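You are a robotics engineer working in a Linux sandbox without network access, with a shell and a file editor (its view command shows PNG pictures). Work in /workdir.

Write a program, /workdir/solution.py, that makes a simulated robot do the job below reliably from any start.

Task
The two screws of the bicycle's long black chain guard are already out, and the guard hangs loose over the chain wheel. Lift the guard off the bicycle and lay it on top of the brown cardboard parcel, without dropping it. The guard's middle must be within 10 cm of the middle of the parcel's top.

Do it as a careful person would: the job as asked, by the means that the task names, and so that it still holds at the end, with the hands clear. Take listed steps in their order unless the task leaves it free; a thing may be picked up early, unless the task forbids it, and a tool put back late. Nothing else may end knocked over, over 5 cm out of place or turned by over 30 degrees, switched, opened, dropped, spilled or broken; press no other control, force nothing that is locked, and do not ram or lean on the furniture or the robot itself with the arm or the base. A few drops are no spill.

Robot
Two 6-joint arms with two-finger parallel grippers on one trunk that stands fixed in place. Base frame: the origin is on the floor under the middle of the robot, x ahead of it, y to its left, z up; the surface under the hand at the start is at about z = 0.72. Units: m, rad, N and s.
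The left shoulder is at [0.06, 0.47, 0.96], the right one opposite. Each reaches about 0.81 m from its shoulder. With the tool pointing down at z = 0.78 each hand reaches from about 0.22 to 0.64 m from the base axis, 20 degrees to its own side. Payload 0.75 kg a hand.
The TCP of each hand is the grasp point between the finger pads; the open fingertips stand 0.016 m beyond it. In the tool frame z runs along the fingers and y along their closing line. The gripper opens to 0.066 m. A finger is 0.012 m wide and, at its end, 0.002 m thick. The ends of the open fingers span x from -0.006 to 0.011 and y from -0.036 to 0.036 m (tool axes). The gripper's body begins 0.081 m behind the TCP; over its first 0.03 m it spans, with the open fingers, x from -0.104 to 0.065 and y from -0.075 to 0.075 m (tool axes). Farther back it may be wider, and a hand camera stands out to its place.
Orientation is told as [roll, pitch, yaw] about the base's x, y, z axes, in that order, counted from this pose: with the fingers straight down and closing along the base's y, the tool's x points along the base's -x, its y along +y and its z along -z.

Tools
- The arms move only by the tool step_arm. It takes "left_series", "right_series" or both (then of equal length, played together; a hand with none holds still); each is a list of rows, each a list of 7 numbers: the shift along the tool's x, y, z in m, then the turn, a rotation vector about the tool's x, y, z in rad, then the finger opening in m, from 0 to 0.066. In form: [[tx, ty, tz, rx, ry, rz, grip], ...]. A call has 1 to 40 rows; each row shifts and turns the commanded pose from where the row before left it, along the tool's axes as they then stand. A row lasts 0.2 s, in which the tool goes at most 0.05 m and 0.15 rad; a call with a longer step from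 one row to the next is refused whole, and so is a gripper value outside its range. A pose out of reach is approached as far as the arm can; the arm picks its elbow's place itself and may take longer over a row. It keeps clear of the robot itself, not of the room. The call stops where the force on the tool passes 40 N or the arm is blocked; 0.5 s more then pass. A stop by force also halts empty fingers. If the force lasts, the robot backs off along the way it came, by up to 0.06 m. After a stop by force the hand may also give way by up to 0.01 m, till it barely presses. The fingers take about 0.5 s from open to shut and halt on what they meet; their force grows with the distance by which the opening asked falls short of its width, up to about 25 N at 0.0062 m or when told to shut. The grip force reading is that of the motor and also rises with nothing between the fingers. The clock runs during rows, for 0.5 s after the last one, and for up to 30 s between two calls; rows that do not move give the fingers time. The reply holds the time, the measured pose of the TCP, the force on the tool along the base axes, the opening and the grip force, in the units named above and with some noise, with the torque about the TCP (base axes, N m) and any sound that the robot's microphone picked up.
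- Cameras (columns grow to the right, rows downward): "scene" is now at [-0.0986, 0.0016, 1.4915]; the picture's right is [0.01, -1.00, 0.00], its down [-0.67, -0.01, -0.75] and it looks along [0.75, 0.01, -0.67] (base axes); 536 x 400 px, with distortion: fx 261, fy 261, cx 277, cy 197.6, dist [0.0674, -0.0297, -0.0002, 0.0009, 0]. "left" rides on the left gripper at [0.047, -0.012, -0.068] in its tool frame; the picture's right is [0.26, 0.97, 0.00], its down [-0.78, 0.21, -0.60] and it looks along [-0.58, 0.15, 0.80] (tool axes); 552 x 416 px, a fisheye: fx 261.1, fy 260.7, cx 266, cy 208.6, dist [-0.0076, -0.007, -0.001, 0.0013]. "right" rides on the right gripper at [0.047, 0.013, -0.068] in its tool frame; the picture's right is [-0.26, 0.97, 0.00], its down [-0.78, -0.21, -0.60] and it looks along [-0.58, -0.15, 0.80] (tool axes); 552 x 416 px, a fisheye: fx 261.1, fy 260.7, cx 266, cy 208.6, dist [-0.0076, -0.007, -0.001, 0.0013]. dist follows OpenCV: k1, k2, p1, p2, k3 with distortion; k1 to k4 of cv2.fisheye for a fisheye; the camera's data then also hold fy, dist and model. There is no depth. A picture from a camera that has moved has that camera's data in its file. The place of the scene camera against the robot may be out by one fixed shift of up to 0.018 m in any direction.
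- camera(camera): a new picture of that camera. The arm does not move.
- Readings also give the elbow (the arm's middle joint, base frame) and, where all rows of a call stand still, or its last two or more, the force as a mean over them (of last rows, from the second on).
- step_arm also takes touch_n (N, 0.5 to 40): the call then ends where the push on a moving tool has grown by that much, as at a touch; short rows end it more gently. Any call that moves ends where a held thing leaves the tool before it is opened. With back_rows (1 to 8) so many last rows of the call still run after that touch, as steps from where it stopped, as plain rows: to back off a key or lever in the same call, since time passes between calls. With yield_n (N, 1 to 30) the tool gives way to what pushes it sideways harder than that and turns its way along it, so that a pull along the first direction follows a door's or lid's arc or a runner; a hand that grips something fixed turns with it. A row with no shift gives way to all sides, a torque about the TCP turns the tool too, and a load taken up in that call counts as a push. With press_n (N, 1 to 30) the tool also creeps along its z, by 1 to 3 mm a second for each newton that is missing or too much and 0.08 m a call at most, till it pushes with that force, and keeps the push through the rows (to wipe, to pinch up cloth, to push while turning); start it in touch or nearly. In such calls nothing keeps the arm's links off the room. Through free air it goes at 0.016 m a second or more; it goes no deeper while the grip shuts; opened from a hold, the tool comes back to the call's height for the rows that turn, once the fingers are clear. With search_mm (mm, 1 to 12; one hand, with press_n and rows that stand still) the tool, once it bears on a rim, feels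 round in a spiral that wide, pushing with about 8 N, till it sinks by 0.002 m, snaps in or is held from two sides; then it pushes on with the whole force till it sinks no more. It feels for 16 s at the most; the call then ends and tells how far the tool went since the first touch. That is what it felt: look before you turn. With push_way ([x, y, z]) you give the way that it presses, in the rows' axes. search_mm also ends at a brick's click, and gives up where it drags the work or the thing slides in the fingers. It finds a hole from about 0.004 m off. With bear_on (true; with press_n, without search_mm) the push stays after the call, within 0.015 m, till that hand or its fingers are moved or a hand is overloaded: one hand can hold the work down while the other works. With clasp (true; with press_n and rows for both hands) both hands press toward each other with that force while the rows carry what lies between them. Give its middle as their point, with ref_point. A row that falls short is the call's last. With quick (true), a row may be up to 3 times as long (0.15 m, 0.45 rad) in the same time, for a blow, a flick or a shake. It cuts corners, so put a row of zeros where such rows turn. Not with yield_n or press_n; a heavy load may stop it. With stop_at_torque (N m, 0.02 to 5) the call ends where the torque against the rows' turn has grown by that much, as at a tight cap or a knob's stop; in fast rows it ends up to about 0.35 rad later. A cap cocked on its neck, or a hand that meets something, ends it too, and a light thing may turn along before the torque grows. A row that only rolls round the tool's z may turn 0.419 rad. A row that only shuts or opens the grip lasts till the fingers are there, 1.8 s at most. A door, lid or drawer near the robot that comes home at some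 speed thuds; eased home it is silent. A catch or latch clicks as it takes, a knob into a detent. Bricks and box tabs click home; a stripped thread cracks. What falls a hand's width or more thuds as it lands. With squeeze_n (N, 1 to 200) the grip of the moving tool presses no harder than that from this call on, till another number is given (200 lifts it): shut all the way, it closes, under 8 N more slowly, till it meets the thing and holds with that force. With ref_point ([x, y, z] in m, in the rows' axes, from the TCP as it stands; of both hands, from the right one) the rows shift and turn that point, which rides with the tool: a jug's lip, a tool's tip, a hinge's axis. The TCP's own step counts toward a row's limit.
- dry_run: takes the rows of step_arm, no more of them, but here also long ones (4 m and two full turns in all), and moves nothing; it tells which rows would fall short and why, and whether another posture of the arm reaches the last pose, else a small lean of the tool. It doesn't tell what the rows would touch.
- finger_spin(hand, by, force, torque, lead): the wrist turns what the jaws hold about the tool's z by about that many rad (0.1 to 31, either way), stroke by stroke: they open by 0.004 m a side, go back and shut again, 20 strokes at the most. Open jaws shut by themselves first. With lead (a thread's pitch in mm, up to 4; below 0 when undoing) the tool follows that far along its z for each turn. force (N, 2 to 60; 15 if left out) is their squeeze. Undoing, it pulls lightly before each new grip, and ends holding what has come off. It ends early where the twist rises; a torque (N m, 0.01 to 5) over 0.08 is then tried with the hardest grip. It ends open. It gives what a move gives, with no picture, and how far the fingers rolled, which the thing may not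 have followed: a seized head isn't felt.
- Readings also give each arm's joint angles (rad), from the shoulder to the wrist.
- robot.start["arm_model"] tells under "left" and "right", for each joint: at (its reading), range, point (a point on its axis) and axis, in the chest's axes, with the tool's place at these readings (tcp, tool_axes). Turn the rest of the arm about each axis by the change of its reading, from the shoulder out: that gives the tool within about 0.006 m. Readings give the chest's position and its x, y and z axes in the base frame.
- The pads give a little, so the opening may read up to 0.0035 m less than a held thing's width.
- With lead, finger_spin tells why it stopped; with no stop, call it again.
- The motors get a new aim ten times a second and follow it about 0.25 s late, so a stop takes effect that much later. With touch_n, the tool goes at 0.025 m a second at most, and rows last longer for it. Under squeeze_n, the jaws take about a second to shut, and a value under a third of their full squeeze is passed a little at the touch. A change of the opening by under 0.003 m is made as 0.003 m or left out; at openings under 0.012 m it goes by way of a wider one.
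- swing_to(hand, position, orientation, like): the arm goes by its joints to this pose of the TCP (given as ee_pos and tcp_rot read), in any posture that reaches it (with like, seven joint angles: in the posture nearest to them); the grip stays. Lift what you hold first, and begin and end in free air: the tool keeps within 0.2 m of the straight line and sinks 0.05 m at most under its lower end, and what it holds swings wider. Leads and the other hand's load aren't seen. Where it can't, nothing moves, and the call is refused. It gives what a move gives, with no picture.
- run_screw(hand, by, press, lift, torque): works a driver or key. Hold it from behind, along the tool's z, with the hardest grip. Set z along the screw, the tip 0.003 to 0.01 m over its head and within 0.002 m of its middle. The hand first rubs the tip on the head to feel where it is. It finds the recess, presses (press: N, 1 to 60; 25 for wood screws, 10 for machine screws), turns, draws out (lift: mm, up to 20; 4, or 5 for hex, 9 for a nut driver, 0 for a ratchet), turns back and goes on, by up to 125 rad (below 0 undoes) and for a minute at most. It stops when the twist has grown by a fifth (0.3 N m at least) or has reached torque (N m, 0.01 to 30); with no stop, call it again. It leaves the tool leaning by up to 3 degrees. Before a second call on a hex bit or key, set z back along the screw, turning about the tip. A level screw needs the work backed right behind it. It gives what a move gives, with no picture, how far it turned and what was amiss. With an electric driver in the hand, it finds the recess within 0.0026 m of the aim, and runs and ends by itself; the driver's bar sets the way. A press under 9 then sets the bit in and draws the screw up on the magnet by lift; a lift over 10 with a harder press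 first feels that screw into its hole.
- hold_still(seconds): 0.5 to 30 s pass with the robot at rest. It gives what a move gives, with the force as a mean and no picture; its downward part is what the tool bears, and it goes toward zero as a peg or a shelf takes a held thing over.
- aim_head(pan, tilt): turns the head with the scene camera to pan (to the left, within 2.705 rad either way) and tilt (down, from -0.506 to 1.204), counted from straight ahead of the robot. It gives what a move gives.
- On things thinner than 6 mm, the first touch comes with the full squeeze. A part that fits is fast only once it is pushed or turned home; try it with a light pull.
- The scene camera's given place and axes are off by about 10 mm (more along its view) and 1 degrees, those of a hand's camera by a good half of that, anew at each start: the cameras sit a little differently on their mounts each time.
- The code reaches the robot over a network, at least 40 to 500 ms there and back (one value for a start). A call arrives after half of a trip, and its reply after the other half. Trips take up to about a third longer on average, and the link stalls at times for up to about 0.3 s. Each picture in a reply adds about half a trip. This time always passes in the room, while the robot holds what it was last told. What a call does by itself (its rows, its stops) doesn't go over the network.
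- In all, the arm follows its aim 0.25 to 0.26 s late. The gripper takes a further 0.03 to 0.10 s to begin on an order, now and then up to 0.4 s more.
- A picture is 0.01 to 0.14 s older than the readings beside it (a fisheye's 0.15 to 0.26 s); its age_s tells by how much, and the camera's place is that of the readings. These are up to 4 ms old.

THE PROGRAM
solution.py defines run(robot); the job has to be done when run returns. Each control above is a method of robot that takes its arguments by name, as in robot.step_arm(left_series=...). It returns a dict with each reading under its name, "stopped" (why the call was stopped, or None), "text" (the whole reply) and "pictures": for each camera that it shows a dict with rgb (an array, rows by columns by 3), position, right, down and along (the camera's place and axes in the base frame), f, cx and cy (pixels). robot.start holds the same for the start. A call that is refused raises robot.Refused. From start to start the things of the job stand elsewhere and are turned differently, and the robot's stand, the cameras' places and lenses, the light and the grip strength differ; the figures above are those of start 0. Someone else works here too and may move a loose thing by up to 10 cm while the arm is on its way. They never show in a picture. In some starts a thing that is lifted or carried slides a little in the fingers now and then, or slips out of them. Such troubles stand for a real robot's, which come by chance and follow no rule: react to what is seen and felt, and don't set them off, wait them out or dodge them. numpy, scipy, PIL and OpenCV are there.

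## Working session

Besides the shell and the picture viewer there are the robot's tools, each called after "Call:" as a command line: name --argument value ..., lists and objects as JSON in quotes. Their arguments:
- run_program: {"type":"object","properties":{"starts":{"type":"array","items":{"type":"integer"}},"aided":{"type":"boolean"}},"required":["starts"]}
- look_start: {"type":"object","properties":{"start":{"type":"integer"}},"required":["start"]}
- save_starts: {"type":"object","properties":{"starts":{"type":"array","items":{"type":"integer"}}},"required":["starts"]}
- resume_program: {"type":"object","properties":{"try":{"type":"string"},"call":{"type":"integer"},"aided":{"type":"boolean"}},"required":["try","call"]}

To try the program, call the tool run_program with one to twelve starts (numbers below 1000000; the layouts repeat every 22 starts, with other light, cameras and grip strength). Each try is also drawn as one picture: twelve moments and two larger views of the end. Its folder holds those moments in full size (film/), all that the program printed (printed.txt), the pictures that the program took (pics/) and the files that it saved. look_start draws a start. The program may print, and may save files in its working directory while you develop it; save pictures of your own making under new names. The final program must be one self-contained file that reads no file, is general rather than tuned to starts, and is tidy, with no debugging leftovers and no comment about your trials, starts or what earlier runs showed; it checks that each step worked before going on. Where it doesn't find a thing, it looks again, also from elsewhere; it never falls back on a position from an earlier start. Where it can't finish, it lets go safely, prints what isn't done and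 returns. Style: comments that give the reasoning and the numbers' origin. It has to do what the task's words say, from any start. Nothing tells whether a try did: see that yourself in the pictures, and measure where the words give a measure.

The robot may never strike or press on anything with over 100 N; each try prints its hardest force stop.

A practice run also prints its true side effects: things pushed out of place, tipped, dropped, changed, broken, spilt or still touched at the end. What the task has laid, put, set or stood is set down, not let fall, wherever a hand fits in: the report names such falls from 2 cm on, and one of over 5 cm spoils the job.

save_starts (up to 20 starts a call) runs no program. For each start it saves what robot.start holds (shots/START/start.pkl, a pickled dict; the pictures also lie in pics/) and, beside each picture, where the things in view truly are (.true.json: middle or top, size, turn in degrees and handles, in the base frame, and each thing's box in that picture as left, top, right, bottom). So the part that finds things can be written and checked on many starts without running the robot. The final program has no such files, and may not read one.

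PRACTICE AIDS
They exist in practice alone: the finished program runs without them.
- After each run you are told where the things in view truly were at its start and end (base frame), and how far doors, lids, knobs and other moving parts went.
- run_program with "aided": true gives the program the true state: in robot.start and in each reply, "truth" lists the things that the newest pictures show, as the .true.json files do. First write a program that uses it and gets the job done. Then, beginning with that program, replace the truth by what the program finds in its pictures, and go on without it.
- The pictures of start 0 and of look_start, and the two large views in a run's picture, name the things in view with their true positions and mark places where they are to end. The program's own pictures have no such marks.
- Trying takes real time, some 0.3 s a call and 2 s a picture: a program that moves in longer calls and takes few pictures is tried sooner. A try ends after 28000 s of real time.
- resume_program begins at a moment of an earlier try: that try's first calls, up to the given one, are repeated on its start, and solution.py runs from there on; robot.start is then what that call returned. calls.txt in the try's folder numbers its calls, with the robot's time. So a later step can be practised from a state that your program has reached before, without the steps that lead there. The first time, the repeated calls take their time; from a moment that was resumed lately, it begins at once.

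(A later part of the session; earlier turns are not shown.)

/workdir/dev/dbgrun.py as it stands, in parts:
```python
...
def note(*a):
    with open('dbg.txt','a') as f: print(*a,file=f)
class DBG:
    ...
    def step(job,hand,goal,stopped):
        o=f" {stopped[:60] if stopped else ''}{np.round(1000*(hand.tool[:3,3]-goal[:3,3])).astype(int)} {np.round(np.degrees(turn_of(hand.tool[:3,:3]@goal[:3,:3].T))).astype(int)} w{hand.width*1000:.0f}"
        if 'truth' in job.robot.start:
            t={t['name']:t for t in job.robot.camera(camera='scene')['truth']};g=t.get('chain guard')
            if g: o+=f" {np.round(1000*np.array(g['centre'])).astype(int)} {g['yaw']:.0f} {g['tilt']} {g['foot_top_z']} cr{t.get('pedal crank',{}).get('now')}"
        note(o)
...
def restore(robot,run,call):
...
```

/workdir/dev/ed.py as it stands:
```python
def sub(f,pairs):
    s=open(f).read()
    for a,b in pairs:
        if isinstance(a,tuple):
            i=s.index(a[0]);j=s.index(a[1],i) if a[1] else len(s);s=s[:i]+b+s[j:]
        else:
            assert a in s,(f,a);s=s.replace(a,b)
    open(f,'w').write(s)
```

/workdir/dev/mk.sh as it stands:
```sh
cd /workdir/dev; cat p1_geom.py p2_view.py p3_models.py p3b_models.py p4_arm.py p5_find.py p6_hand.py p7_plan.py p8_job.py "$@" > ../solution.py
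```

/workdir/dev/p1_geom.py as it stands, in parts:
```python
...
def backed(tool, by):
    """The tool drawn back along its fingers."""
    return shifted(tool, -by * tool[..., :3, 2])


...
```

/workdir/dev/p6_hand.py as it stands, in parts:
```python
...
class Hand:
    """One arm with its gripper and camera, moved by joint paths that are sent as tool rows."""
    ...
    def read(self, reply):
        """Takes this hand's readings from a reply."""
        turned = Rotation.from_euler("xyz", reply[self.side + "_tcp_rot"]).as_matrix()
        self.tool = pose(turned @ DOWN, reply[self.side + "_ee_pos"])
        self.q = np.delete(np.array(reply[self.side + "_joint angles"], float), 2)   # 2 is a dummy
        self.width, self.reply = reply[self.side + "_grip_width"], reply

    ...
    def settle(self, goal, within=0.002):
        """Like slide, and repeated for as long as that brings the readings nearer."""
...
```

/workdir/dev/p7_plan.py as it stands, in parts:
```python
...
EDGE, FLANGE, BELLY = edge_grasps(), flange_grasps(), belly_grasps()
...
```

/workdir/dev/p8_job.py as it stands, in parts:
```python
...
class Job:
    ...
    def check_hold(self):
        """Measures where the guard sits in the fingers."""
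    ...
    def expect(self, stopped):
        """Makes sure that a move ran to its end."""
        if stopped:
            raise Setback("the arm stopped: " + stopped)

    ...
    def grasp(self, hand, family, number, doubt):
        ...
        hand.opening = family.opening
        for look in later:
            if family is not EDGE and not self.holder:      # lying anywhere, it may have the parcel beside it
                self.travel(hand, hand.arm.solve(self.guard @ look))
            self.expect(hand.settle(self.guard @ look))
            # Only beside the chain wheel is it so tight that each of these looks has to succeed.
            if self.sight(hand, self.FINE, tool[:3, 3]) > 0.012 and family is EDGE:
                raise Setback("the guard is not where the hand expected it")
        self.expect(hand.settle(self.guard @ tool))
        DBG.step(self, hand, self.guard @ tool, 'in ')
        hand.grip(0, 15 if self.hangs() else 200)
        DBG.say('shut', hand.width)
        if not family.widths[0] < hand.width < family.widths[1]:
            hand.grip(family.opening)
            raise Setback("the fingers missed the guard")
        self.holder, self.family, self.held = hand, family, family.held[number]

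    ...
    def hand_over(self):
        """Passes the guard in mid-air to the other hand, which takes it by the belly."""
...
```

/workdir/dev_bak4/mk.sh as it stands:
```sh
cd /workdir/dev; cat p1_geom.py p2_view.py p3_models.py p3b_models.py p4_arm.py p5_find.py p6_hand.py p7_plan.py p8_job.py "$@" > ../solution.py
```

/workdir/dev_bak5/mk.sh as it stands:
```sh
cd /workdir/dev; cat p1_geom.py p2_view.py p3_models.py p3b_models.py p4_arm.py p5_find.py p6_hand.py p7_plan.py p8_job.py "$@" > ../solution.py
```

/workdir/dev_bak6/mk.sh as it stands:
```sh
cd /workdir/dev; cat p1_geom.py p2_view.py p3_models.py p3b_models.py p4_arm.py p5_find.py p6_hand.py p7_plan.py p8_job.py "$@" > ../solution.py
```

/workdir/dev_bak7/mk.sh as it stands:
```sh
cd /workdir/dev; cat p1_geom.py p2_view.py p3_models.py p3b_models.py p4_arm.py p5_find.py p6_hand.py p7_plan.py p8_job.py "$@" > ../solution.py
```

View /workdir/pics/a.jpg

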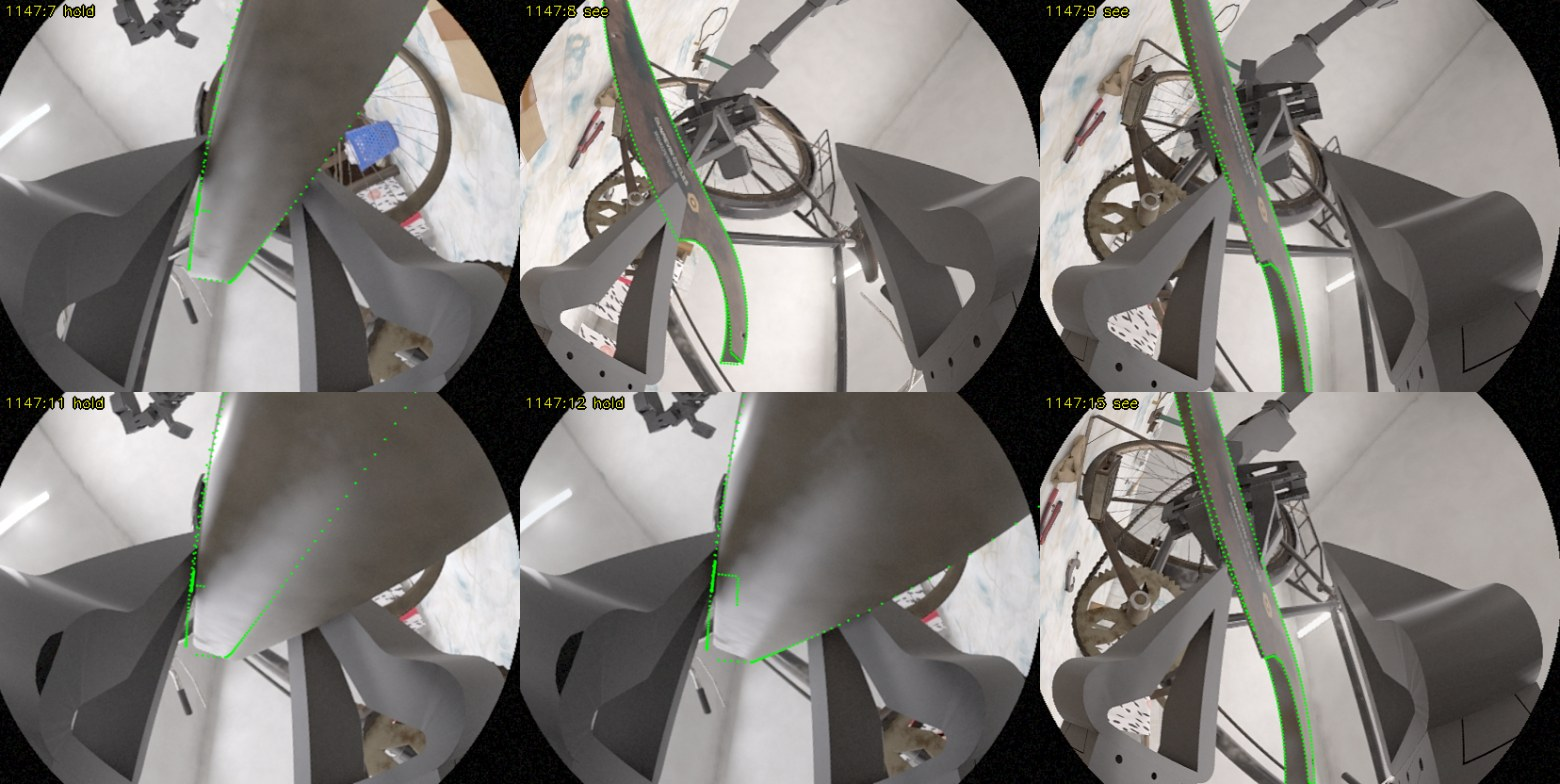

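```bash
cd /workdir/dev && cat > e2.py <<'EOF'
from ed import sub
sub('p8_job.py',[
('''        self.expect(hand.settle(self.guard @ tool))
        DBG.step(self, hand, self.guard @ tool, 'in ')
''','''        if family is BELLY:     # its last look is from aside, and a finger would meet the plate's edge
            self.expect(hand.settle(backed(self.guard @ tool, 0.04)))
        self.expect(hand.settle(self.guard @ tool))
        DBG.step(self, hand, self.guard @ tool, 'in ')
'''),
])
EOF
PYTHONPATH=. python3 e2.py
cat > exp_ho.py <<'EOF'

def run(robot):
    import os,re
    s=int(re.findall(r'start(\d+)',os.getcwd())[-1])
    run,call={1134:('138_start1134',38),1147:('138_start1147',36)}[s]
    job,_=restore(robot,run,call)
    g=Hand.grip
    def grip(self,o,sq=200):
        r=g(self,o,sq);note('grip',self.side,o,round(self.width,4),r, self.reply['text'][:400].replace('\n',' | ') if r else '');return r
    Hand.grip=grip
    job.hand_over();job.check_hold()
EOF
sh mk.sh dbgrun.py exp_ho.py
```

```text
(no output)
```

Call:
resume_program --try "138_start1134" --call 38

```text
start 1134: the program ran to its end; ended at 148 s after 29 calls; force stops 3, the hardest at 40 N; side effects: chain guard is still touched; picture: runs/139_start1134/film.png
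truly, at the start (base frame, m): chain guard middle [0.555, 0.073, 1.022], turned -92.0 degrees; parcel middle [0.434, -0.14, 0.795], turned 61.0 degrees; stand catch middle [0.53, 0.481, 1.092], turned to -0.0 degrees (shut 0.0, open 90.0); rear sprocket middle [0.565, 0.447, 1.112], turned to -2.3 degrees (shut 0.0, open 360.0); rear wheel middle [0.612, 0.447, 1.112], turned to 0.0 degrees (shut 0.0, open 360.0); front wheel middle [0.572, -0.671, 1.063], turned to -0.6 degrees (shut 0.0, open 360.0); rear guard bracket middle [0.549, 0.187, 1.11], turned to 0.0 degrees (shut 0.0, open 0.0); front brake stirrup middle [0.589, -0.498, 1.407], slid to -0.0 (shut 0.0, open 0.004); long brake rod middle [0.589, -0.235, 1.269], slid to -0.0 (shut -0.001, open 0.005); bicycle stand middle [0.611, 0.43, 0.887], turned to -0.0 degrees (shut 0.0, open 72.0)
truly, at the end (base frame, m): chain guard middle [0.322, -0.15, 1.124], turned 4.0 degrees; parcel middle [0.434, -0.14, 0.795], turned 61.0 degrees; front guard bracket middle [0.558, -0.15, 1.087], turned to 0.0 degrees (shut 0.0, open 0.0); lower bell crank middle [0.588, -0.116, 1.101], turned to -0.0 degrees (shut -1.0, open 5.0); rear sprocket middle [0.565, 0.447, 1.113], turned to -8.1 degrees (shut 0.0, open 360.0); long brake rod middle [0.589, -0.235, 1.269], slid to -0.0 (shut -0.001, open 0.005); pedal crank middle [0.599, -0.053, 1.058], turned to -3.4 degrees (shut 0.0, open 360.0); rear wheel middle [0.612, 0.447, 1.112], turned to 0.0 degrees (shut 0.0, open 360.0); right pedal middle [0.462, 0.077, 0.937], turned to 0.0 degrees (shut 0.0, open 360.0); rear brake stirrup middle [0.609, 0.092, 1.053], slid to -0.0 (shut 0.0, open 0.004); rear guard bracket middle [0.55, 0.187, 1.11], turned to -0.0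 degrees (shut 0.0, open 0.0); bicycle stand middle [0.611, 0.43, 0.887], turned to -0.0 degrees (shut 0.0, open 72.0); left pedal middle [0.761, -0.183, 1.18], turned to 0.0 degrees (shut 0.0, open 360.0)
truly, parts that move: stand catch turns from 0 (shut) to 90 (open) degrees: -0 at the start, -0 to -0 on the way, -0 at the end; rear sprocket turns from 0 (shut) to 360 (open) degrees: -2.3 at the start, -8.1 to -2.3 on the way, -8.1 at the end; rear wheel turns from 0 (shut) to 360 (open) degrees: 0 at the start, 0 to 0 on the way, 0 at the end; front wheel turns from 0 (shut) to 360 (open) degrees: -0.6 at the start, -0.6 to -0.6 on the way, -0.6 at the end; rear guard bracket turns from 0 (shut) to 0 (open) degrees: 0 at the start, 0 to 0 on the way, -0 at the end; front brake stirrup slides from 0 (shut) to 4 (open) mm: -0 at the start, -0 to -0 on the way, -0 at the end; long brake rod slides from -1 (shut) to 5 (open) mm: -0 at the start, -0 to -0 on the way, -0 at the end; bicycle stand turns from 0 (shut) to 72 (open) degrees: -0 at the start, -0 to -0 on the way, -0 at the end
```

Call:
resume_program --try "138_start1147" --call 36

```text
start 1147: the program ran to its end; ended at 117 s after 21 calls; force stops 0; side effects: chain guard is still touched; picture: runs/140_start1147/film.png
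truly, at the start (base frame, m): chain guard middle [0.705, 0.223, 1.022], turned -92.0 degrees; parcel middle [0.534, -0.097, 0.795], turned 102.0 degrees; stand catch middle [0.68, 0.631, 1.092], turned to -0.0 degrees (shut 0.0, open 90.0); rear guard bracket middle [0.699, 0.337, 1.11], turned to 0.0 degrees (shut 0.0, open 0.0); front wheel middle [0.722, -0.521, 1.063], turned to -0.6 degrees (shut 0.0, open 360.0); rear sprocket middle [0.715, 0.597, 1.112], turned to -2.3 degrees (shut 0.0, open 360.0); right pedal middle [0.612, 0.232, 0.942], turned to 0.0 degrees (shut 0.0, open 360.0)
truly, at the end (base frame, m): chain guard middle [0.46, 0.001, 1.078], turned -19.0 degrees; parcel middle [0.534, -0.097, 0.795], turned 102.0 degrees; pedal crank middle [0.749, 0.097, 1.058], turned to -1.6 degrees (shut 0.0, open 360.0); long brake rod middle [0.739, -0.085, 1.269], slid to -0.0 (shut -0.001, open 0.005); right pedal middle [0.612, 0.231, 0.941], turned to 0.0 degrees (shut 0.0, open 360.0); rear brake stirrup middle [0.759, 0.242, 1.053], slid to -0.0 (shut 0.0, open 0.004); rear guard bracket middle [0.699, 0.337, 1.11], turned to -0.0 degrees (shut 0.0, open 0.0); stand catch middle [0.68, 0.631, 1.092], turned to -0.0 degrees (shut 0.0, open 90.0); left pedal middle [0.911, -0.037, 1.176], turned to 0.0 degrees (shut 0.0, open 360.0); rear sprocket middle [0.715, 0.597, 1.112], turned to -3.8 degrees (shut 0.0, open 360.0)
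truly, parts that move: stand catch turns from 0 (shut) to 90 (open) degrees: -0 at the start, -0 to -0 on the way, -0 at the end; rear guard bracket turns from 0 (shut) to 0 (open) degrees: 0 at the start, 0 to 0 on the way, -0 at the end; front wheel turns from 0 (shut) to 360 (open) degrees: -0.6 at the start, -0.6 to -0.6 on the way, -0.6 at the end; rear sprocket turns from 0 (shut) to 360 (open) degrees: -2.3 at the start, -3.8 to -2.3 on the way, -3.8 at the end; right pedal turns from 0 (shut) to 360 (open) degrees: 0 at the start, 0 to 0 on the way, 0 at the end; rear brake stirrup slides from 0 (shut) to 4 (open) mm: -0 at the start, -0 to -0 on the way, -0 at the end; rear wheel turns from 0 (shut) to 360 (open) degrees: 0 at the start, 0 to 0 on the way, 0 at the end; pedal crank turns from 0 (shut) to 360 (open) degrees: -1 at the start, -1.6 to -1 on the way, -1.6 at the end
```

```bash
cd /workdir && for d in $(ls -d runs/* | tail -2); do echo $d; cut -c1-520 $d/dbg.txt; done
```

```text
runs/139_start1134
#0 hand_over
meet 2.2 3 [[0.73, 0.03, 0.69], [-0.09, 0.99, 0.06], [-0.68, -0.11, 0.72], [0.32, -0.15, 1.13]]
[0] hold 0.85 45,52,1 z18,-98,-2
grip right 0.066 0.066 None 
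[1] see 0.91 38,-90,122
[2] see 0.94 52,-98,114
[3] see 0.89 42,-51,47
 in [ 2  1 -2] [0 0 0] w40
grip right 0 0.0028 None 
shut 0.0028
grip left 0.058 0.0577 None 
[4] hold 0.72 31,-5,16 z-25,97,-1
[5] hold 0.93 32,-3,14 z-19,98,1
runs/140_start1147
#0 hand_over
meet 2.4 3 [[0.67, -0.26, 0.7], [0.28, 0.96, 0.08], [-0.69, 0.14, 0.71], [0.46, -0.0, 1.09]]
[0] hold 0.74 45,57,1 z32,-94,-7
grip right 0.066 0.066 None 
[1] see 0.91 45,-87,118
[2] see 0.95 42,-53,42
 in [ 0 -1  0] [0 0 0] w40
grip right 0 0.0027 None 
shut 0.0027
grip left 0.058 0.058 None 
[3] hold 0.62 31,-3,14 z-18,98,0
[4] hold 0.91 31,-1,14 z-19,98,0
```

```bash
cd /workdir && python3 - <<'EOF'
import glob,re
R={}
for f in sorted(glob.glob('runs/*_*/dbg.txt')):
    t=open(f).read();s=int(f.split('start')[1].split('/')[0]);run=int(f.split('/')[1][:3])
    if run<85 or not t.startswith('[0] survey'): continue
    c=re.findall(r'^crank (\d+)',t,re.M);m=re.search(r'pick (\w+) (\w) (\d+)',t)
    if m and len(c)>1: R.setdefault(s%22,[]).append(f"{run}:{m[2]}{m[3]}:{int(c[-1])-int(c[0])}")
for k in sorted(R): print(k,*R[k])
EOF
```

```text
0 138:E40:0
1 138:E70:0
2 138:E40:0
3 138:E73:0
4 138:E45:0
5 138:E104:16
6 118:E73:0 138:E72:0
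7 138:E24:13
8 138:F46:0
9 138:E73:0
10 137:E43:0
11 137:E42:0
12 118:E70:0 138:E45:0
13 137:E74:0
14 137:E45:0
15 118:E46:0 137:E42:0
16 137:E41:0
17 137:E44:0
18 137:E47:0
19 137:E46:0
20 137:E74:0
21 138:E41:0
```

```bash
cd /workdir && for d in runs/*; do s=${d##*start}; if [ $((s%22)) = 7 ]; then echo -n "$d: "; [ -f $d/dbg.txt ] && grep -E "^pick|crank|^shut|cr[0-9-]| F " $d/dbg.txt | cut -c1-40 | sed 's/\[.*\] //' | tr '\n' '|' | cut -c1-260; echo; fi; done | tail -22; cat dev/x.sh dev/exp_unhook.py dev/variants.py
```

```text
runs/111_start799: |pick left E 24 [5.7 6.2 7.6 8.2]|shut 0.0405|shut 0.0027|[ 691 -146]|

runs/111_start821: |pick left E 25 [6.1 6.7 7.7]|shut 0.0414|shut 0.0026|[ 698 -148]|

runs/111_start843: |pick left E 51 [7.2 9.6]||pick left E 51 [8.3 9.6]||pick left E 51 [9.2 9.3]||pick left E 23 [ 9.5 10.3]||pick left E 51 [10.2 10.3]||pick left E 23 [10.2 11.2]|

runs/112_start843: |pick left E 51 [7.2 9.5]| in w58 [ 624  162 1022]|shut 0.0433| w36 [ 624  162 10| w35 [ 625  162 10| w36 [ 630  157 10| w32 [ 644  152 1069]| -4| w32 [ 623  131 1083]| w32 [ 602  111 1086]| in w40 [ 404   23 1197]|shut 0.0027| | 13| w40 [ 645 -157  885]| w40 

runs/113_start843: |pick left E 51 [7.2 9.5]|shut 0.0433|shut 0.0027|[ 695 -159]|

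runs/113_start865: |pick left E 50 [6.  7.3 8.5]|shut 0.0429|  ! t75 n5 row 5  F e31 p[ 639  123 1119|shut 0.0027|[ 691 -144]|

runs/114_start887: |pick left E 24 [5.6 6.1 6.6 7.4]|shut 0.0407|  ! t61 n5 row 5  F e31 p[ 636  125 1106|  ! t62 n5 row 5  F e9 p[ 635  124 1106]|shut 0.0027|[ 696 -143]|

runs/116_start1107: 
runs/119_start1129: 
runs/135_start293: shut 0.043| -4| w40 [ 624  161 1022]| w37 [ 624  162 1021]| w35 [ 626  157 1045]| w34 [ 626  158 1045]| w30 [ 646  154 10| w30 [ 646  152 10| -4| w30 [ 621  118 1081]| w30 [ 603  103 1076]|

runs/136_start843: shut 0.0433| -4| -4| w38 [ 624  161 1021]| w36 [ 622  158 1050]| w35 [ 622  157 10|  ! t71 n4 row 4  F e20 p[ 640  126 1106| w35 [ 629  149 1055]| w29 [ 647  138 10| w29 [ 642  135 1075]| -5| -5| w29 [ 605   99 1083]|

runs/138_start1151: |crank 221|pick left E 24 [5.6 6.1 6.7 7.5]|shut 0.0409|  ! t62 n8 row 6  F e40 p[ 632  145 1072|shut 0.0025|[ 709 -143]|crank 234|

# usage: x.sh CASE VAR [extra file]
cd /workdir/dev; cat dbgrun.py exp_unhook.py > /tmp/e.py; echo "CASE=$1;VAR='$2';LIGHT=15" >> /tmp/e.py; [ -f variants.py ] && cat variants.py >> /tmp/e.py; cp /tmp/e.py exp_tmp.py; sh mk.sh exp_tmp.py
def snap(tag): pass
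def setup(robot):
    import os,re
    start=int(re.findall(r'start(\d+)',os.getcwd())[-1])
    if CASE[0]=='117':
        j=Job.__new__(Job);JOB[:]=[j];j.robot=Counting(robot);j.hands=[]
        for side in HANDS:
            h=Hand.__new__(Hand);h.robot,h.side,h.arm=j.robot,side,Arm(side);h.read(robot.start)
            h.bias=np.zeros(6);h.slack=np.zeros(6);h.aim=h.tool;h.opening=0.058;h.home=h.q;j.hands.append(h)
        h=j.hands[0]
        h.slack=np.clip((h.q-h.arm.solve(backed(h.tool,0.022)))/0.002,-1,1)*h.PLAY/2;h.slack[1]=-h.PLAY[1]/2;h.aim=h.arm.links(h.q+h.slack)[0]
        j.bicycle=pose(about(Z,-np.pi/2),[0.612,0.147,0]);j.guard=j.bicycle@Bicycle.HANGING;j.holder=None
        there=j.guard@EDGE.tools
        n=np.argmin([np.linalg.norm(turn_of(t[:3,:3].T@h.tool[:3,:3])) for t in there])
        return j,(h,EDGE,n)
    return restore(robot,CASE[0],CASE[1])
def run(robot):
    j,(hand,family,n)=setup(robot)
    note('case',CASE,'variant',VAR,'n',n)
    hand.grip(0,LIGHT);note('shut',hand.width)
    j.holder,j.family,j.held=hand,family,family.held[n]
    try:
        j.unhook(hand);note('FREE')
        if CASE[0]!='117': j.check_hold();T=inverse(j.held);note('depth',round(55.5-1000*(T[1,3]+.017*T[1,2]),1))
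    except Setback as w: note('SETBACK',w)
    print(open('dbg.txt').read())
def unhook(self, hand):
    grasped, steps = hand.tool, unhooking(self.guard, self.bicycle)
    DBG.step(self, hand, grasped, None)
    way = shifted(grasped, steps)
    kind,*a=VAR.split(',');a=[float(x) for x in a]
    if kind=='fine':      # the base way in small steps
        for s in (0.25,0.5,0.75,1):
            g=shifted(grasped,s*steps[0]+s*a[0]/1000*-self.bicycle[:3,1]+s*a[2]/1000*self.bicycle[:3,0]); g=pose(about(self.guard[:3,0],-np.radians(a[1])*s)@g[:3,:3],g[:3,3])
            hand.slide(g,Hand.SLOW);DBG.step(self,hand,g,hand.reply['stopped']);note('    f',hand.reply[hand.side+'_contact_force'])
        way=pose(g[:3,:3],way[:,:3,3])
        hand.grip(0)
    if kind=='sq':      # roll first: a = angle, lever, full grip first
        if a[2]: hand.grip(0)
        for angle in np.radians([a[0]/2,a[0]]):
            g = pose(about(self.guard[:3, 0], -angle) @ grasped[:3, :3], grasped[:3, 3] - a[1]/1000 * angle * self.bicycle[:3, 1])
            hand.slide(g,Hand.SLOW);DBG.step(self,hand,g,hand.reply['stopped']);note('    f',hand.reply[hand.side+'_contact_force'])
        way=shifted(g,steps)
        hand.settle(way[0],0.008);DBG.step(self,hand,way[0],hand.reply['stopped'])
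        hand.grip(0)
    for more in np.outer([0, 0.008], self.bicycle[:3, 0] + Z):
        for goal in way:
            stopped = self.heave(hand, shifted(goal, more))
        if not stopped and hand.width < 0.034:
            return
    raise Setback("the guard did not come free")
if VAR!='base': Job.unhook=unhook
```

```bash
cd /workdir/dev && sh x.sh "('138_start1151',22)" base
```

```text
(no output)
```

Call:
resume_program --try "138_start1151" --call 22 --aided true

```text
start 1151: the program ran to its end; ended at 85 s after 23 calls; force stops 1, the hardest at 40 N; side effects: chain guard is still touched; picture: runs/141_start1151/film.png
truly, at the start (base frame, m): chain guard middle [0.624, 0.162, 1.022], turned -47.0 degrees; parcel middle [0.685, -0.166, 0.795], turned -137.0 degrees; bicycle stand middle [0.411, 0.453, 0.887], turned to -0.0 degrees (shut 0.0, open 72.0); brown rag middle [0.467, 0.345, 0.735], its own corners [[0.486, 0.395, 0.721], [0.418, 0.438, 0.72], [0.439, 0.34, 0.721], [0.545, 0.351, 0.722]], 25% lying open; short screw middle [0.585, 0.376, 0.724], turned -15.0 degrees; stand catch middle [0.317, 0.432, 1.092], turned to -0.0 degrees (shut 0.0, open 90.0); pliers handle middle [0.637, 0.335, 0.729], turned to -0.0 degrees (shut -13.0, open 22.0); combination pliers middle [0.651, 0.36, 0.728], turned -45.0 degrees; rear sprocket middle [0.366, 0.433, 1.112], turned to -2.3 degrees (shut 0.0, open 360.0); rear wheel middle [0.399, 0.466, 1.112], turned to 0.0 degrees (shut 0.0, open 360.0); right pedal middle [0.552, 0.102, 0.942], turned to 0.0 degrees (shut 0.0, open 360.0)
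truly, at the end (base frame, m): chain guard middle [0.604, 0.102, 1.086], turned -50.0 degrees; parcel middle [0.685, -0.166, 0.795], turned -137.0 degrees; pedal crank middle [0.744, 0.103, 1.058], turned to -18.2 degrees (shut 0.0, open 360.0); right pedal middle [0.58, 0.073, 0.907], turned to 0.0 degrees (shut 0.0, open 360.0); long brake rod middle [0.866, -0.033, 1.269], slid to -0.0 (shut -0.001, open 0.005); bicycle middle [0.592, 0.273, 1.34], turned -45.0 degrees; left pedal middle [0.925, 0.151, 1.209], turned to 0.0 degrees (shut 0.0, open 360.0); rear sprocket middle [0.366, 0.432, 1.112], turned to -43.6 degrees (shut 0.0, open 360.0); rear wheel middle [0.399, 0.466, 1.112], turned to 0.0 degrees (shut 0.0, open 360.0)
truly, parts that move: bicycle stand turns from 0 (shut) to 72 (open) degrees: -0 at the start, -0 to -0 on the way, -0 at the end; stand catch turns from 0 (shut) to 90 (open) degrees: -0 at the start, -0 to -0 on the way, -0 at the end; pliers handle turns from -13 (shut) to 22 (open) degrees: -0 at the start, -0 to -0 on the way, -0 at the end; rear sprocket turns from 0 (shut) to 360 (open) degrees: -2.3 at the start, -43.6 to -2.3 on the way, -43.6 at the end; rear wheel turns from 0 (shut) to 360 (open) degrees: 0 at the start, 0 to 0 on the way, 0 at the end; right pedal turns from 0 (shut) to 360 (open) degrees: 0 at the start, 0 to 0 on the way, 0 at the end; rear guard bracket turns from 0 (shut) to 0 (open) degrees: 0 at the start, 0 to 0 on the way, -0 at the end; rear brake stirrup slides from 0 (shut) to 4 (open) mm: -0 at the start, -0 to -0 on the way, -0 at the end
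case ('138_start1151', 22) variant base n 24
shut 0.0409
roll 9.0 9.0 [1.2 1.3 1.5 1.7 2.  2.3]
 [-2 -1  1] [ 2 -1  0] w38 [ 625  163 1022] -48 109 [0.866, 1.178] cr-5.2
  ! t63 n8 row 6  F e36 p[ 632  145 1072] q[0.62, 0.48, 1.2, -0.77, 0.52, 0.39] f[ 0 -7  4]
 [-2 -4  0] [0 0 0] w34 [ 622  159 1050] -48 112 [0.91, 1.191] cr-18.2
 [-2 -4  1] [0 0 0] w34 [ 622  159 1051] -48 112 [0.911, 1.191] cr-18.2
 [-1 -1 -5] [1 0 0] w34 [ 629  151 1055] -48 112 [0.919, 1.192] cr-18.2
 [ 1  1 -6] [0 1 0] w34 [ 622  143 1067] -45 110 [0.937, 1.197] cr-18.2
 [ 9 14 -1] [-1  0  2] w30 [ 645  148 1082] -47 119 [0.899, 1.264] cr-18.2
 [1 5 6] [ 0 -1  0] w30 [ 624  124 1089] -49 120 [0.907, 1.271] cr-18.2
 [0 1 4] [ 0 -1  0] w30 [ 604  102 1087] -50 120 [0.905, 1.269] cr-18.2
FREE
[0] hold 0.66 43,57,1 z43,-90,2
depth 13.4
```

```bash
cd /workdir/dev && sh x.sh "('138_start1151',22)" sq,0,0,0
```

```text
(no output)
```

Call:
resume_program --try "138_start1151" --call 22 --aided true

```text
start 1151: the program ran to its end; ended at 84 s after 27 calls; force stops 2, the hardest at 40 N; side effects: chain guard is still touched; picture: runs/142_start1151/film.png
truly, at the start (base frame, m): chain guard middle [0.624, 0.162, 1.022], turned -47.0 degrees; parcel middle [0.685, -0.166, 0.795], turned -137.0 degrees; bicycle stand middle [0.411, 0.453, 0.887], turned to -0.0 degrees (shut 0.0, open 72.0); brown rag middle [0.467, 0.345, 0.735], its own corners [[0.486, 0.395, 0.721], [0.418, 0.438, 0.72], [0.439, 0.34, 0.721], [0.545, 0.351, 0.722]], 25% lying open; short screw middle [0.585, 0.376, 0.724], turned -15.0 degrees; stand catch middle [0.317, 0.432, 1.092], turned to -0.0 degrees (shut 0.0, open 90.0); pliers handle middle [0.637, 0.335, 0.729], turned to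 -0.0 degrees (shut -13.0, open 22.0); combination pliers middle [0.651, 0.36, 0.728], turned -45.0 degrees; rear sprocket middle [0.366, 0.433, 1.112], turned to -2.3 degrees (shut 0.0, open 360.0); rear wheel middle [0.399, 0.466, 1.112], turned to 0.0 degrees (shut 0.0, open 360.0); right pedal middle [0.552, 0.102, 0.942], turned to 0.0 degrees (shut 0.0, open 360.0)
truly, at the end (base frame, m): chain guard middle [0.598, 0.121, 1.087], turned -40.0 degrees; parcel middle [0.685, -0.166, 0.795], turned -137.0 degrees; rear guard bracket middle [0.539, 0.238, 1.11], turned to -0.0 degrees (shut 0.0, open 0.0); pedal crank middle [0.744, 0.103, 1.058], turned to -1.9 degrees (shut 0.0, open 360.0); front guard bracket middle [0.784, 0.005, 1.087], turned to 0.0 degrees (shut 0.0, open 0.0); right pedal middle [0.553, 0.1, 0.94], turned to 0.0 degrees (shut 0.0, open 360.0); long brake rod middle [0.866, -0.033, 1.269], slid to -0.0 (shut -0.001, open 0.005); bicycle middle [0.592, 0.273, 1.34], turned -45.0 degrees; left pedal middle [0.952, 0.124, 1.176], turned to 0.0 degrees (shut 0.0, open 360.0); rear sprocket middle [0.366, 0.433, 1.112], turned to -4.6 degrees (shut 0.0, open 360.0); rear wheel middle [0.399, 0.466, 1.112], turned to 0.0 degrees (shut 0.0, open 360.0)
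truly, parts that move: bicycle stand turns from 0 (shut) to 72 (open) degrees: -0 at the start, -0 to -0 on the way, -0 at the end; stand catch turns from 0 (shut) to 90 (open) degrees: -0 at the start, -0 to -0 on the way, -0 at the end; pliers handle turns from -13 (shut) to 22 (open) degrees: -0 at the start, -0 to -0 on the way, -0 at the end; rear sprocket turns from 0 (shut) to 360 (open) degrees: -2.3 at the start, -4.6 to -2.3 on the way, -4.6 at the end; rear wheel turns from 0 (shut) to 360 (open) degrees: 0 at the start, 0 to 0 on the way, 0 at the end; right pedal turns from 0 (shut) to 360 (open) degrees: 0 at the start, 0 to 0 on the way, 0 at the end; pedal crank turns from 0 (shut) to 360 (open) degrees: -1 at the start, -1.9 to -1 on the way, -1.9 at the end; rear guard bracket turns from 0 (shut) to 0 (open) degrees: 0 at the start, 0 to 0 on the way, -0 at the end
case ('138_start1151', 22) variant sq,0,0,0 n 24
shut 0.0409
 [0 0 0] [0 0 0] w41 [ 624  161 1021] -47 107 [0.865, 1.178] cr-1.3
 [0 0 0] [0 0 0] w41 [ 624  161 1021] -47 107 [0.865, 1.178] cr-1.6
    f [-3.3, 3.4, -0.4]
 [0 0 0] [0 0 0] w41 [ 624  161 1022] -47 107 [0.865, 1.178] cr-1.8
    f [13.2, -8.5, -0.5]
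 [-4 -7 -4] [ 0  1 -1] w35 [ 624  162 1041] -49 116 [0.901, 1.181] cr-1.9
 [-4 -8 -2] [ 0  0 -1] w34 [ 624  161 1043] -49 116 [0.904, 1.182] cr-1.9
  ! t70 n5 row 4  F e33 p[ 633  126 1103] q[0.69, 0.53, 1.1, -1.01, 0.62, 0.49] f[ 10 -12   8]
  ! t71 n6 row 6  F e9 p[ 635  125 1105] q[0.69, 0.55, 1.05, -0.96, 0.66, 0.44] f[-2  0  2]
 stopped in row 6 (left hand): the force on the tool passed i[-6 -3 -7] [ 1  1 -1] w34 [ 627  157 1049] -49 118 [0.917, 1.182] cr-1.9
 [ -2  -3 -13] [ 1  1 -1] w34 [ 624  151 1058] -48 119 [0.933, 1.183] cr-1.9
 [-4 -9  5] [ 0  1 -1] w34 [ 617  145 1077] -45 116 [0.964, 1.189] cr-1.9
 [-1 -5 -5] [0 0 0] w34 [ 614  143 1080] -45 117 [0.969, 1.191] cr-1.9
 [ 5  6 -7] [0 0 1] w34 [ 605  139 1078] -43 118 [0.965, 1.191] cr-1.9
 [4 7 5] [ 0 -1  1] w31 [ 598  121 1086] -40 125 [0.931, 1.24] cr-1.9
FREE
[0] hold 0.77 44,64,1 z60,-79,-5
depth 5.0
```

```bash
cd /workdir/dev && sh x.sh "('138_start1151',22)" sq,9,-30,0
```

```text
(no output)
```

Call:
resume_program --try "138_start1151" --call 22 --aided true

```text
start 1151: the program ran to its end; ended at 89 s after 29 calls; force stops 3, the hardest at 40 N; side effects: chain guard is still touched; picture: runs/143_start1151/film.png
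truly, at the start (base frame, m): chain guard middle [0.624, 0.162, 1.022], turned -47.0 degrees; parcel middle [0.685, -0.166, 0.795], turned -137.0 degrees; bicycle stand middle [0.411, 0.453, 0.887], turned to -0.0 degrees (shut 0.0, open 72.0); brown rag middle [0.467, 0.345, 0.735], its own corners [[0.486, 0.395, 0.721], [0.418, 0.438, 0.72], [0.439, 0.34, 0.721], [0.545, 0.351, 0.722]], 25% lying open; short screw middle [0.585, 0.376, 0.724], turned -15.0 degrees; stand catch middle [0.317, 0.432, 1.092], turned to -0.0 degrees (shut 0.0, open 90.0); pliers handle middle [0.637, 0.335, 0.729], turned to -0.0 degrees (shut -13.0, open 22.0); combination pliers middle [0.651, 0.36, 0.728], turned -45.0 degrees; rear sprocket middle [0.366, 0.433, 1.112], turned to -2.3 degrees (shut 0.0, open 360.0); rear wheel middle [0.399, 0.466, 1.112], turned to 0.0 degrees (shut 0.0, open 360.0); right pedal middle [0.552, 0.102, 0.942], turned to 0.0 degrees (shut 0.0, open 360.0)
truly, at the end (base frame, m): chain guard middle [0.602, 0.105, 1.083], turned -46.0 degrees; parcel middle [0.685, -0.166, 0.795], turned -137.0 degrees; pedal crank middle [0.744, 0.103, 1.058], turned to -17.8 degrees (shut 0.0, open 360.0); right pedal middle [0.58, 0.074, 0.908], turned to 0.0 degrees (shut 0.0, open 360.0); long brake rod middle [0.865, -0.033, 1.269], slid to -0.0 (shut -0.001, open 0.005); bicycle middle [0.592, 0.273, 1.34], turned -45.0 degrees; left pedal middle [0.926, 0.15, 1.208], turned to 0.0 degrees (shut 0.0, open 360.0); rear sprocket middle [0.366, 0.432, 1.112], turned to -42.8 degrees (shut 0.0, open 360.0); rear wheel middle [0.399, 0.466, 1.112], turned to 0.1 degrees (shut 0.0, open 360.0)
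truly, parts that move: bicycle stand turns from 0 (shut) to 72 (open) degrees: -0 at the start, -0 to -0 on the way, -0 at the end; stand catch turns from 0 (shut) to 90 (open) degrees: -0 at the start, -0 to -0 on the way, -0 at the end; pliers handle turns from -13 (shut) to 22 (open) degrees: -0 at the start, -0 to -0 on the way, -0 at the end; rear sprocket turns from 0 (shut) to 360 (open) degrees: -2.3 at the start, -42.8 to -2.3 on the way, -42.8 at the end; rear wheel turns from 0 (shut) to 360 (open) degrees: 0 at the start, 0 to 0.1 on the way, 0.1 at the end; right pedal turns from 0 (shut) to 360 (open) degrees: 0 at the start, 0 to 0 on the way, 0 at the end; pedal crank turns from 0 (shut) to 360 (open) degrees: -1 at the start, -17.8 to -1 on the way, -17.8 at the end; rear guard bracket turns from 0 (shut) to 0 (open) degrees: 0 at the start, 0 to 0 on the way, -0 at the end
case ('138_start1151', 22) variant sq,9,-30,0 n 24
shut 0.0409
 [0 0 0] [0 0 0] w41 [ 624  161 1021] -47 107 [0.865, 1.178] cr-1.3
 [-1 -2  1] [ 0  0 -1] w38 [ 624  161 1022] -47 106 [0.865, 1.178] cr-1.6
    f [-7.9, 2.4, -5.8]
 [-4 -5  1] [ 2  0 -1] w38 [ 625  163 1022] -48 109 [0.866, 1.178] cr-6.0
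    f [-15.2, -3.3, -8.2]
  ! t63 n8 row 6  F e37 p[ 633  145 1071] q[0.62, 0.49, 1.2, -0.78, 0.52, 0.4] f[ 0 -7  4]
 [-1 -7  1] [ 1 -1 -1] w35 [ 623  160 1051] -48 110 [0.916, 1.186] cr-17.8
 [-1 -6  1] [ 0 -1 -1] w35 [ 624  160 1051] -47 110 [0.916, 1.186] cr-17.8
  ! t75 n4 row 4  F e33 p[ 639  129 1106] q[0.64, 0.53, 1.02, -0.65, 0.62, 0.23] f[-7  3 -1]
  ! t76 n4 row 4  F e9 p[ 640  127 1107] q[0.64, 0.54, 1.0, -0.66, 0.62, 0.21] f[ 5 -5  5]
 stopped in row 4 (left hand): the force on the tool passed i[-4 -4 -4] [ 2  0 -1] w34 [ 629  153 1057] -48 114 [0.928, 1.186] cr-17.8
 [ -2  -2 -13] [1 1 0] w33 [ 624  147 1060] -46 113 [0.932, 1.188] cr-17.8
 [ 0 -1  9] [-1  0  0] w30 [ 642  144 1078] -45 118 [0.899, 1.256] cr-17.8
 [ 3  4 -1] [-1  0  1] w30 [ 638  142 1080] -45 118 [0.903, 1.257] cr-17.8
 [ 1 -2 -5] [0 0 0] w30 [ 622  122 1077] -46 119 [0.901, 1.253] cr-17.8
 [-1 -1  0] [0 0 0] w30 [ 602  105 1083] -46 119 [0.906, 1.26] cr-17.8
FREE
[0] hold 0.72 44,57,1 z47,-88,-1
depth 13.8
```

```bash
cd /workdir/dev && sh mk.sh dbgrun.py && python3 -c "
for s in (1173,1195,1217,1239,1156,1178,1169,1174): print(s,s%22)"
```

```text
1173 7
1195 7
1217 7
1239 7
1156 12
1178 12
1169 3
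1174 8
```

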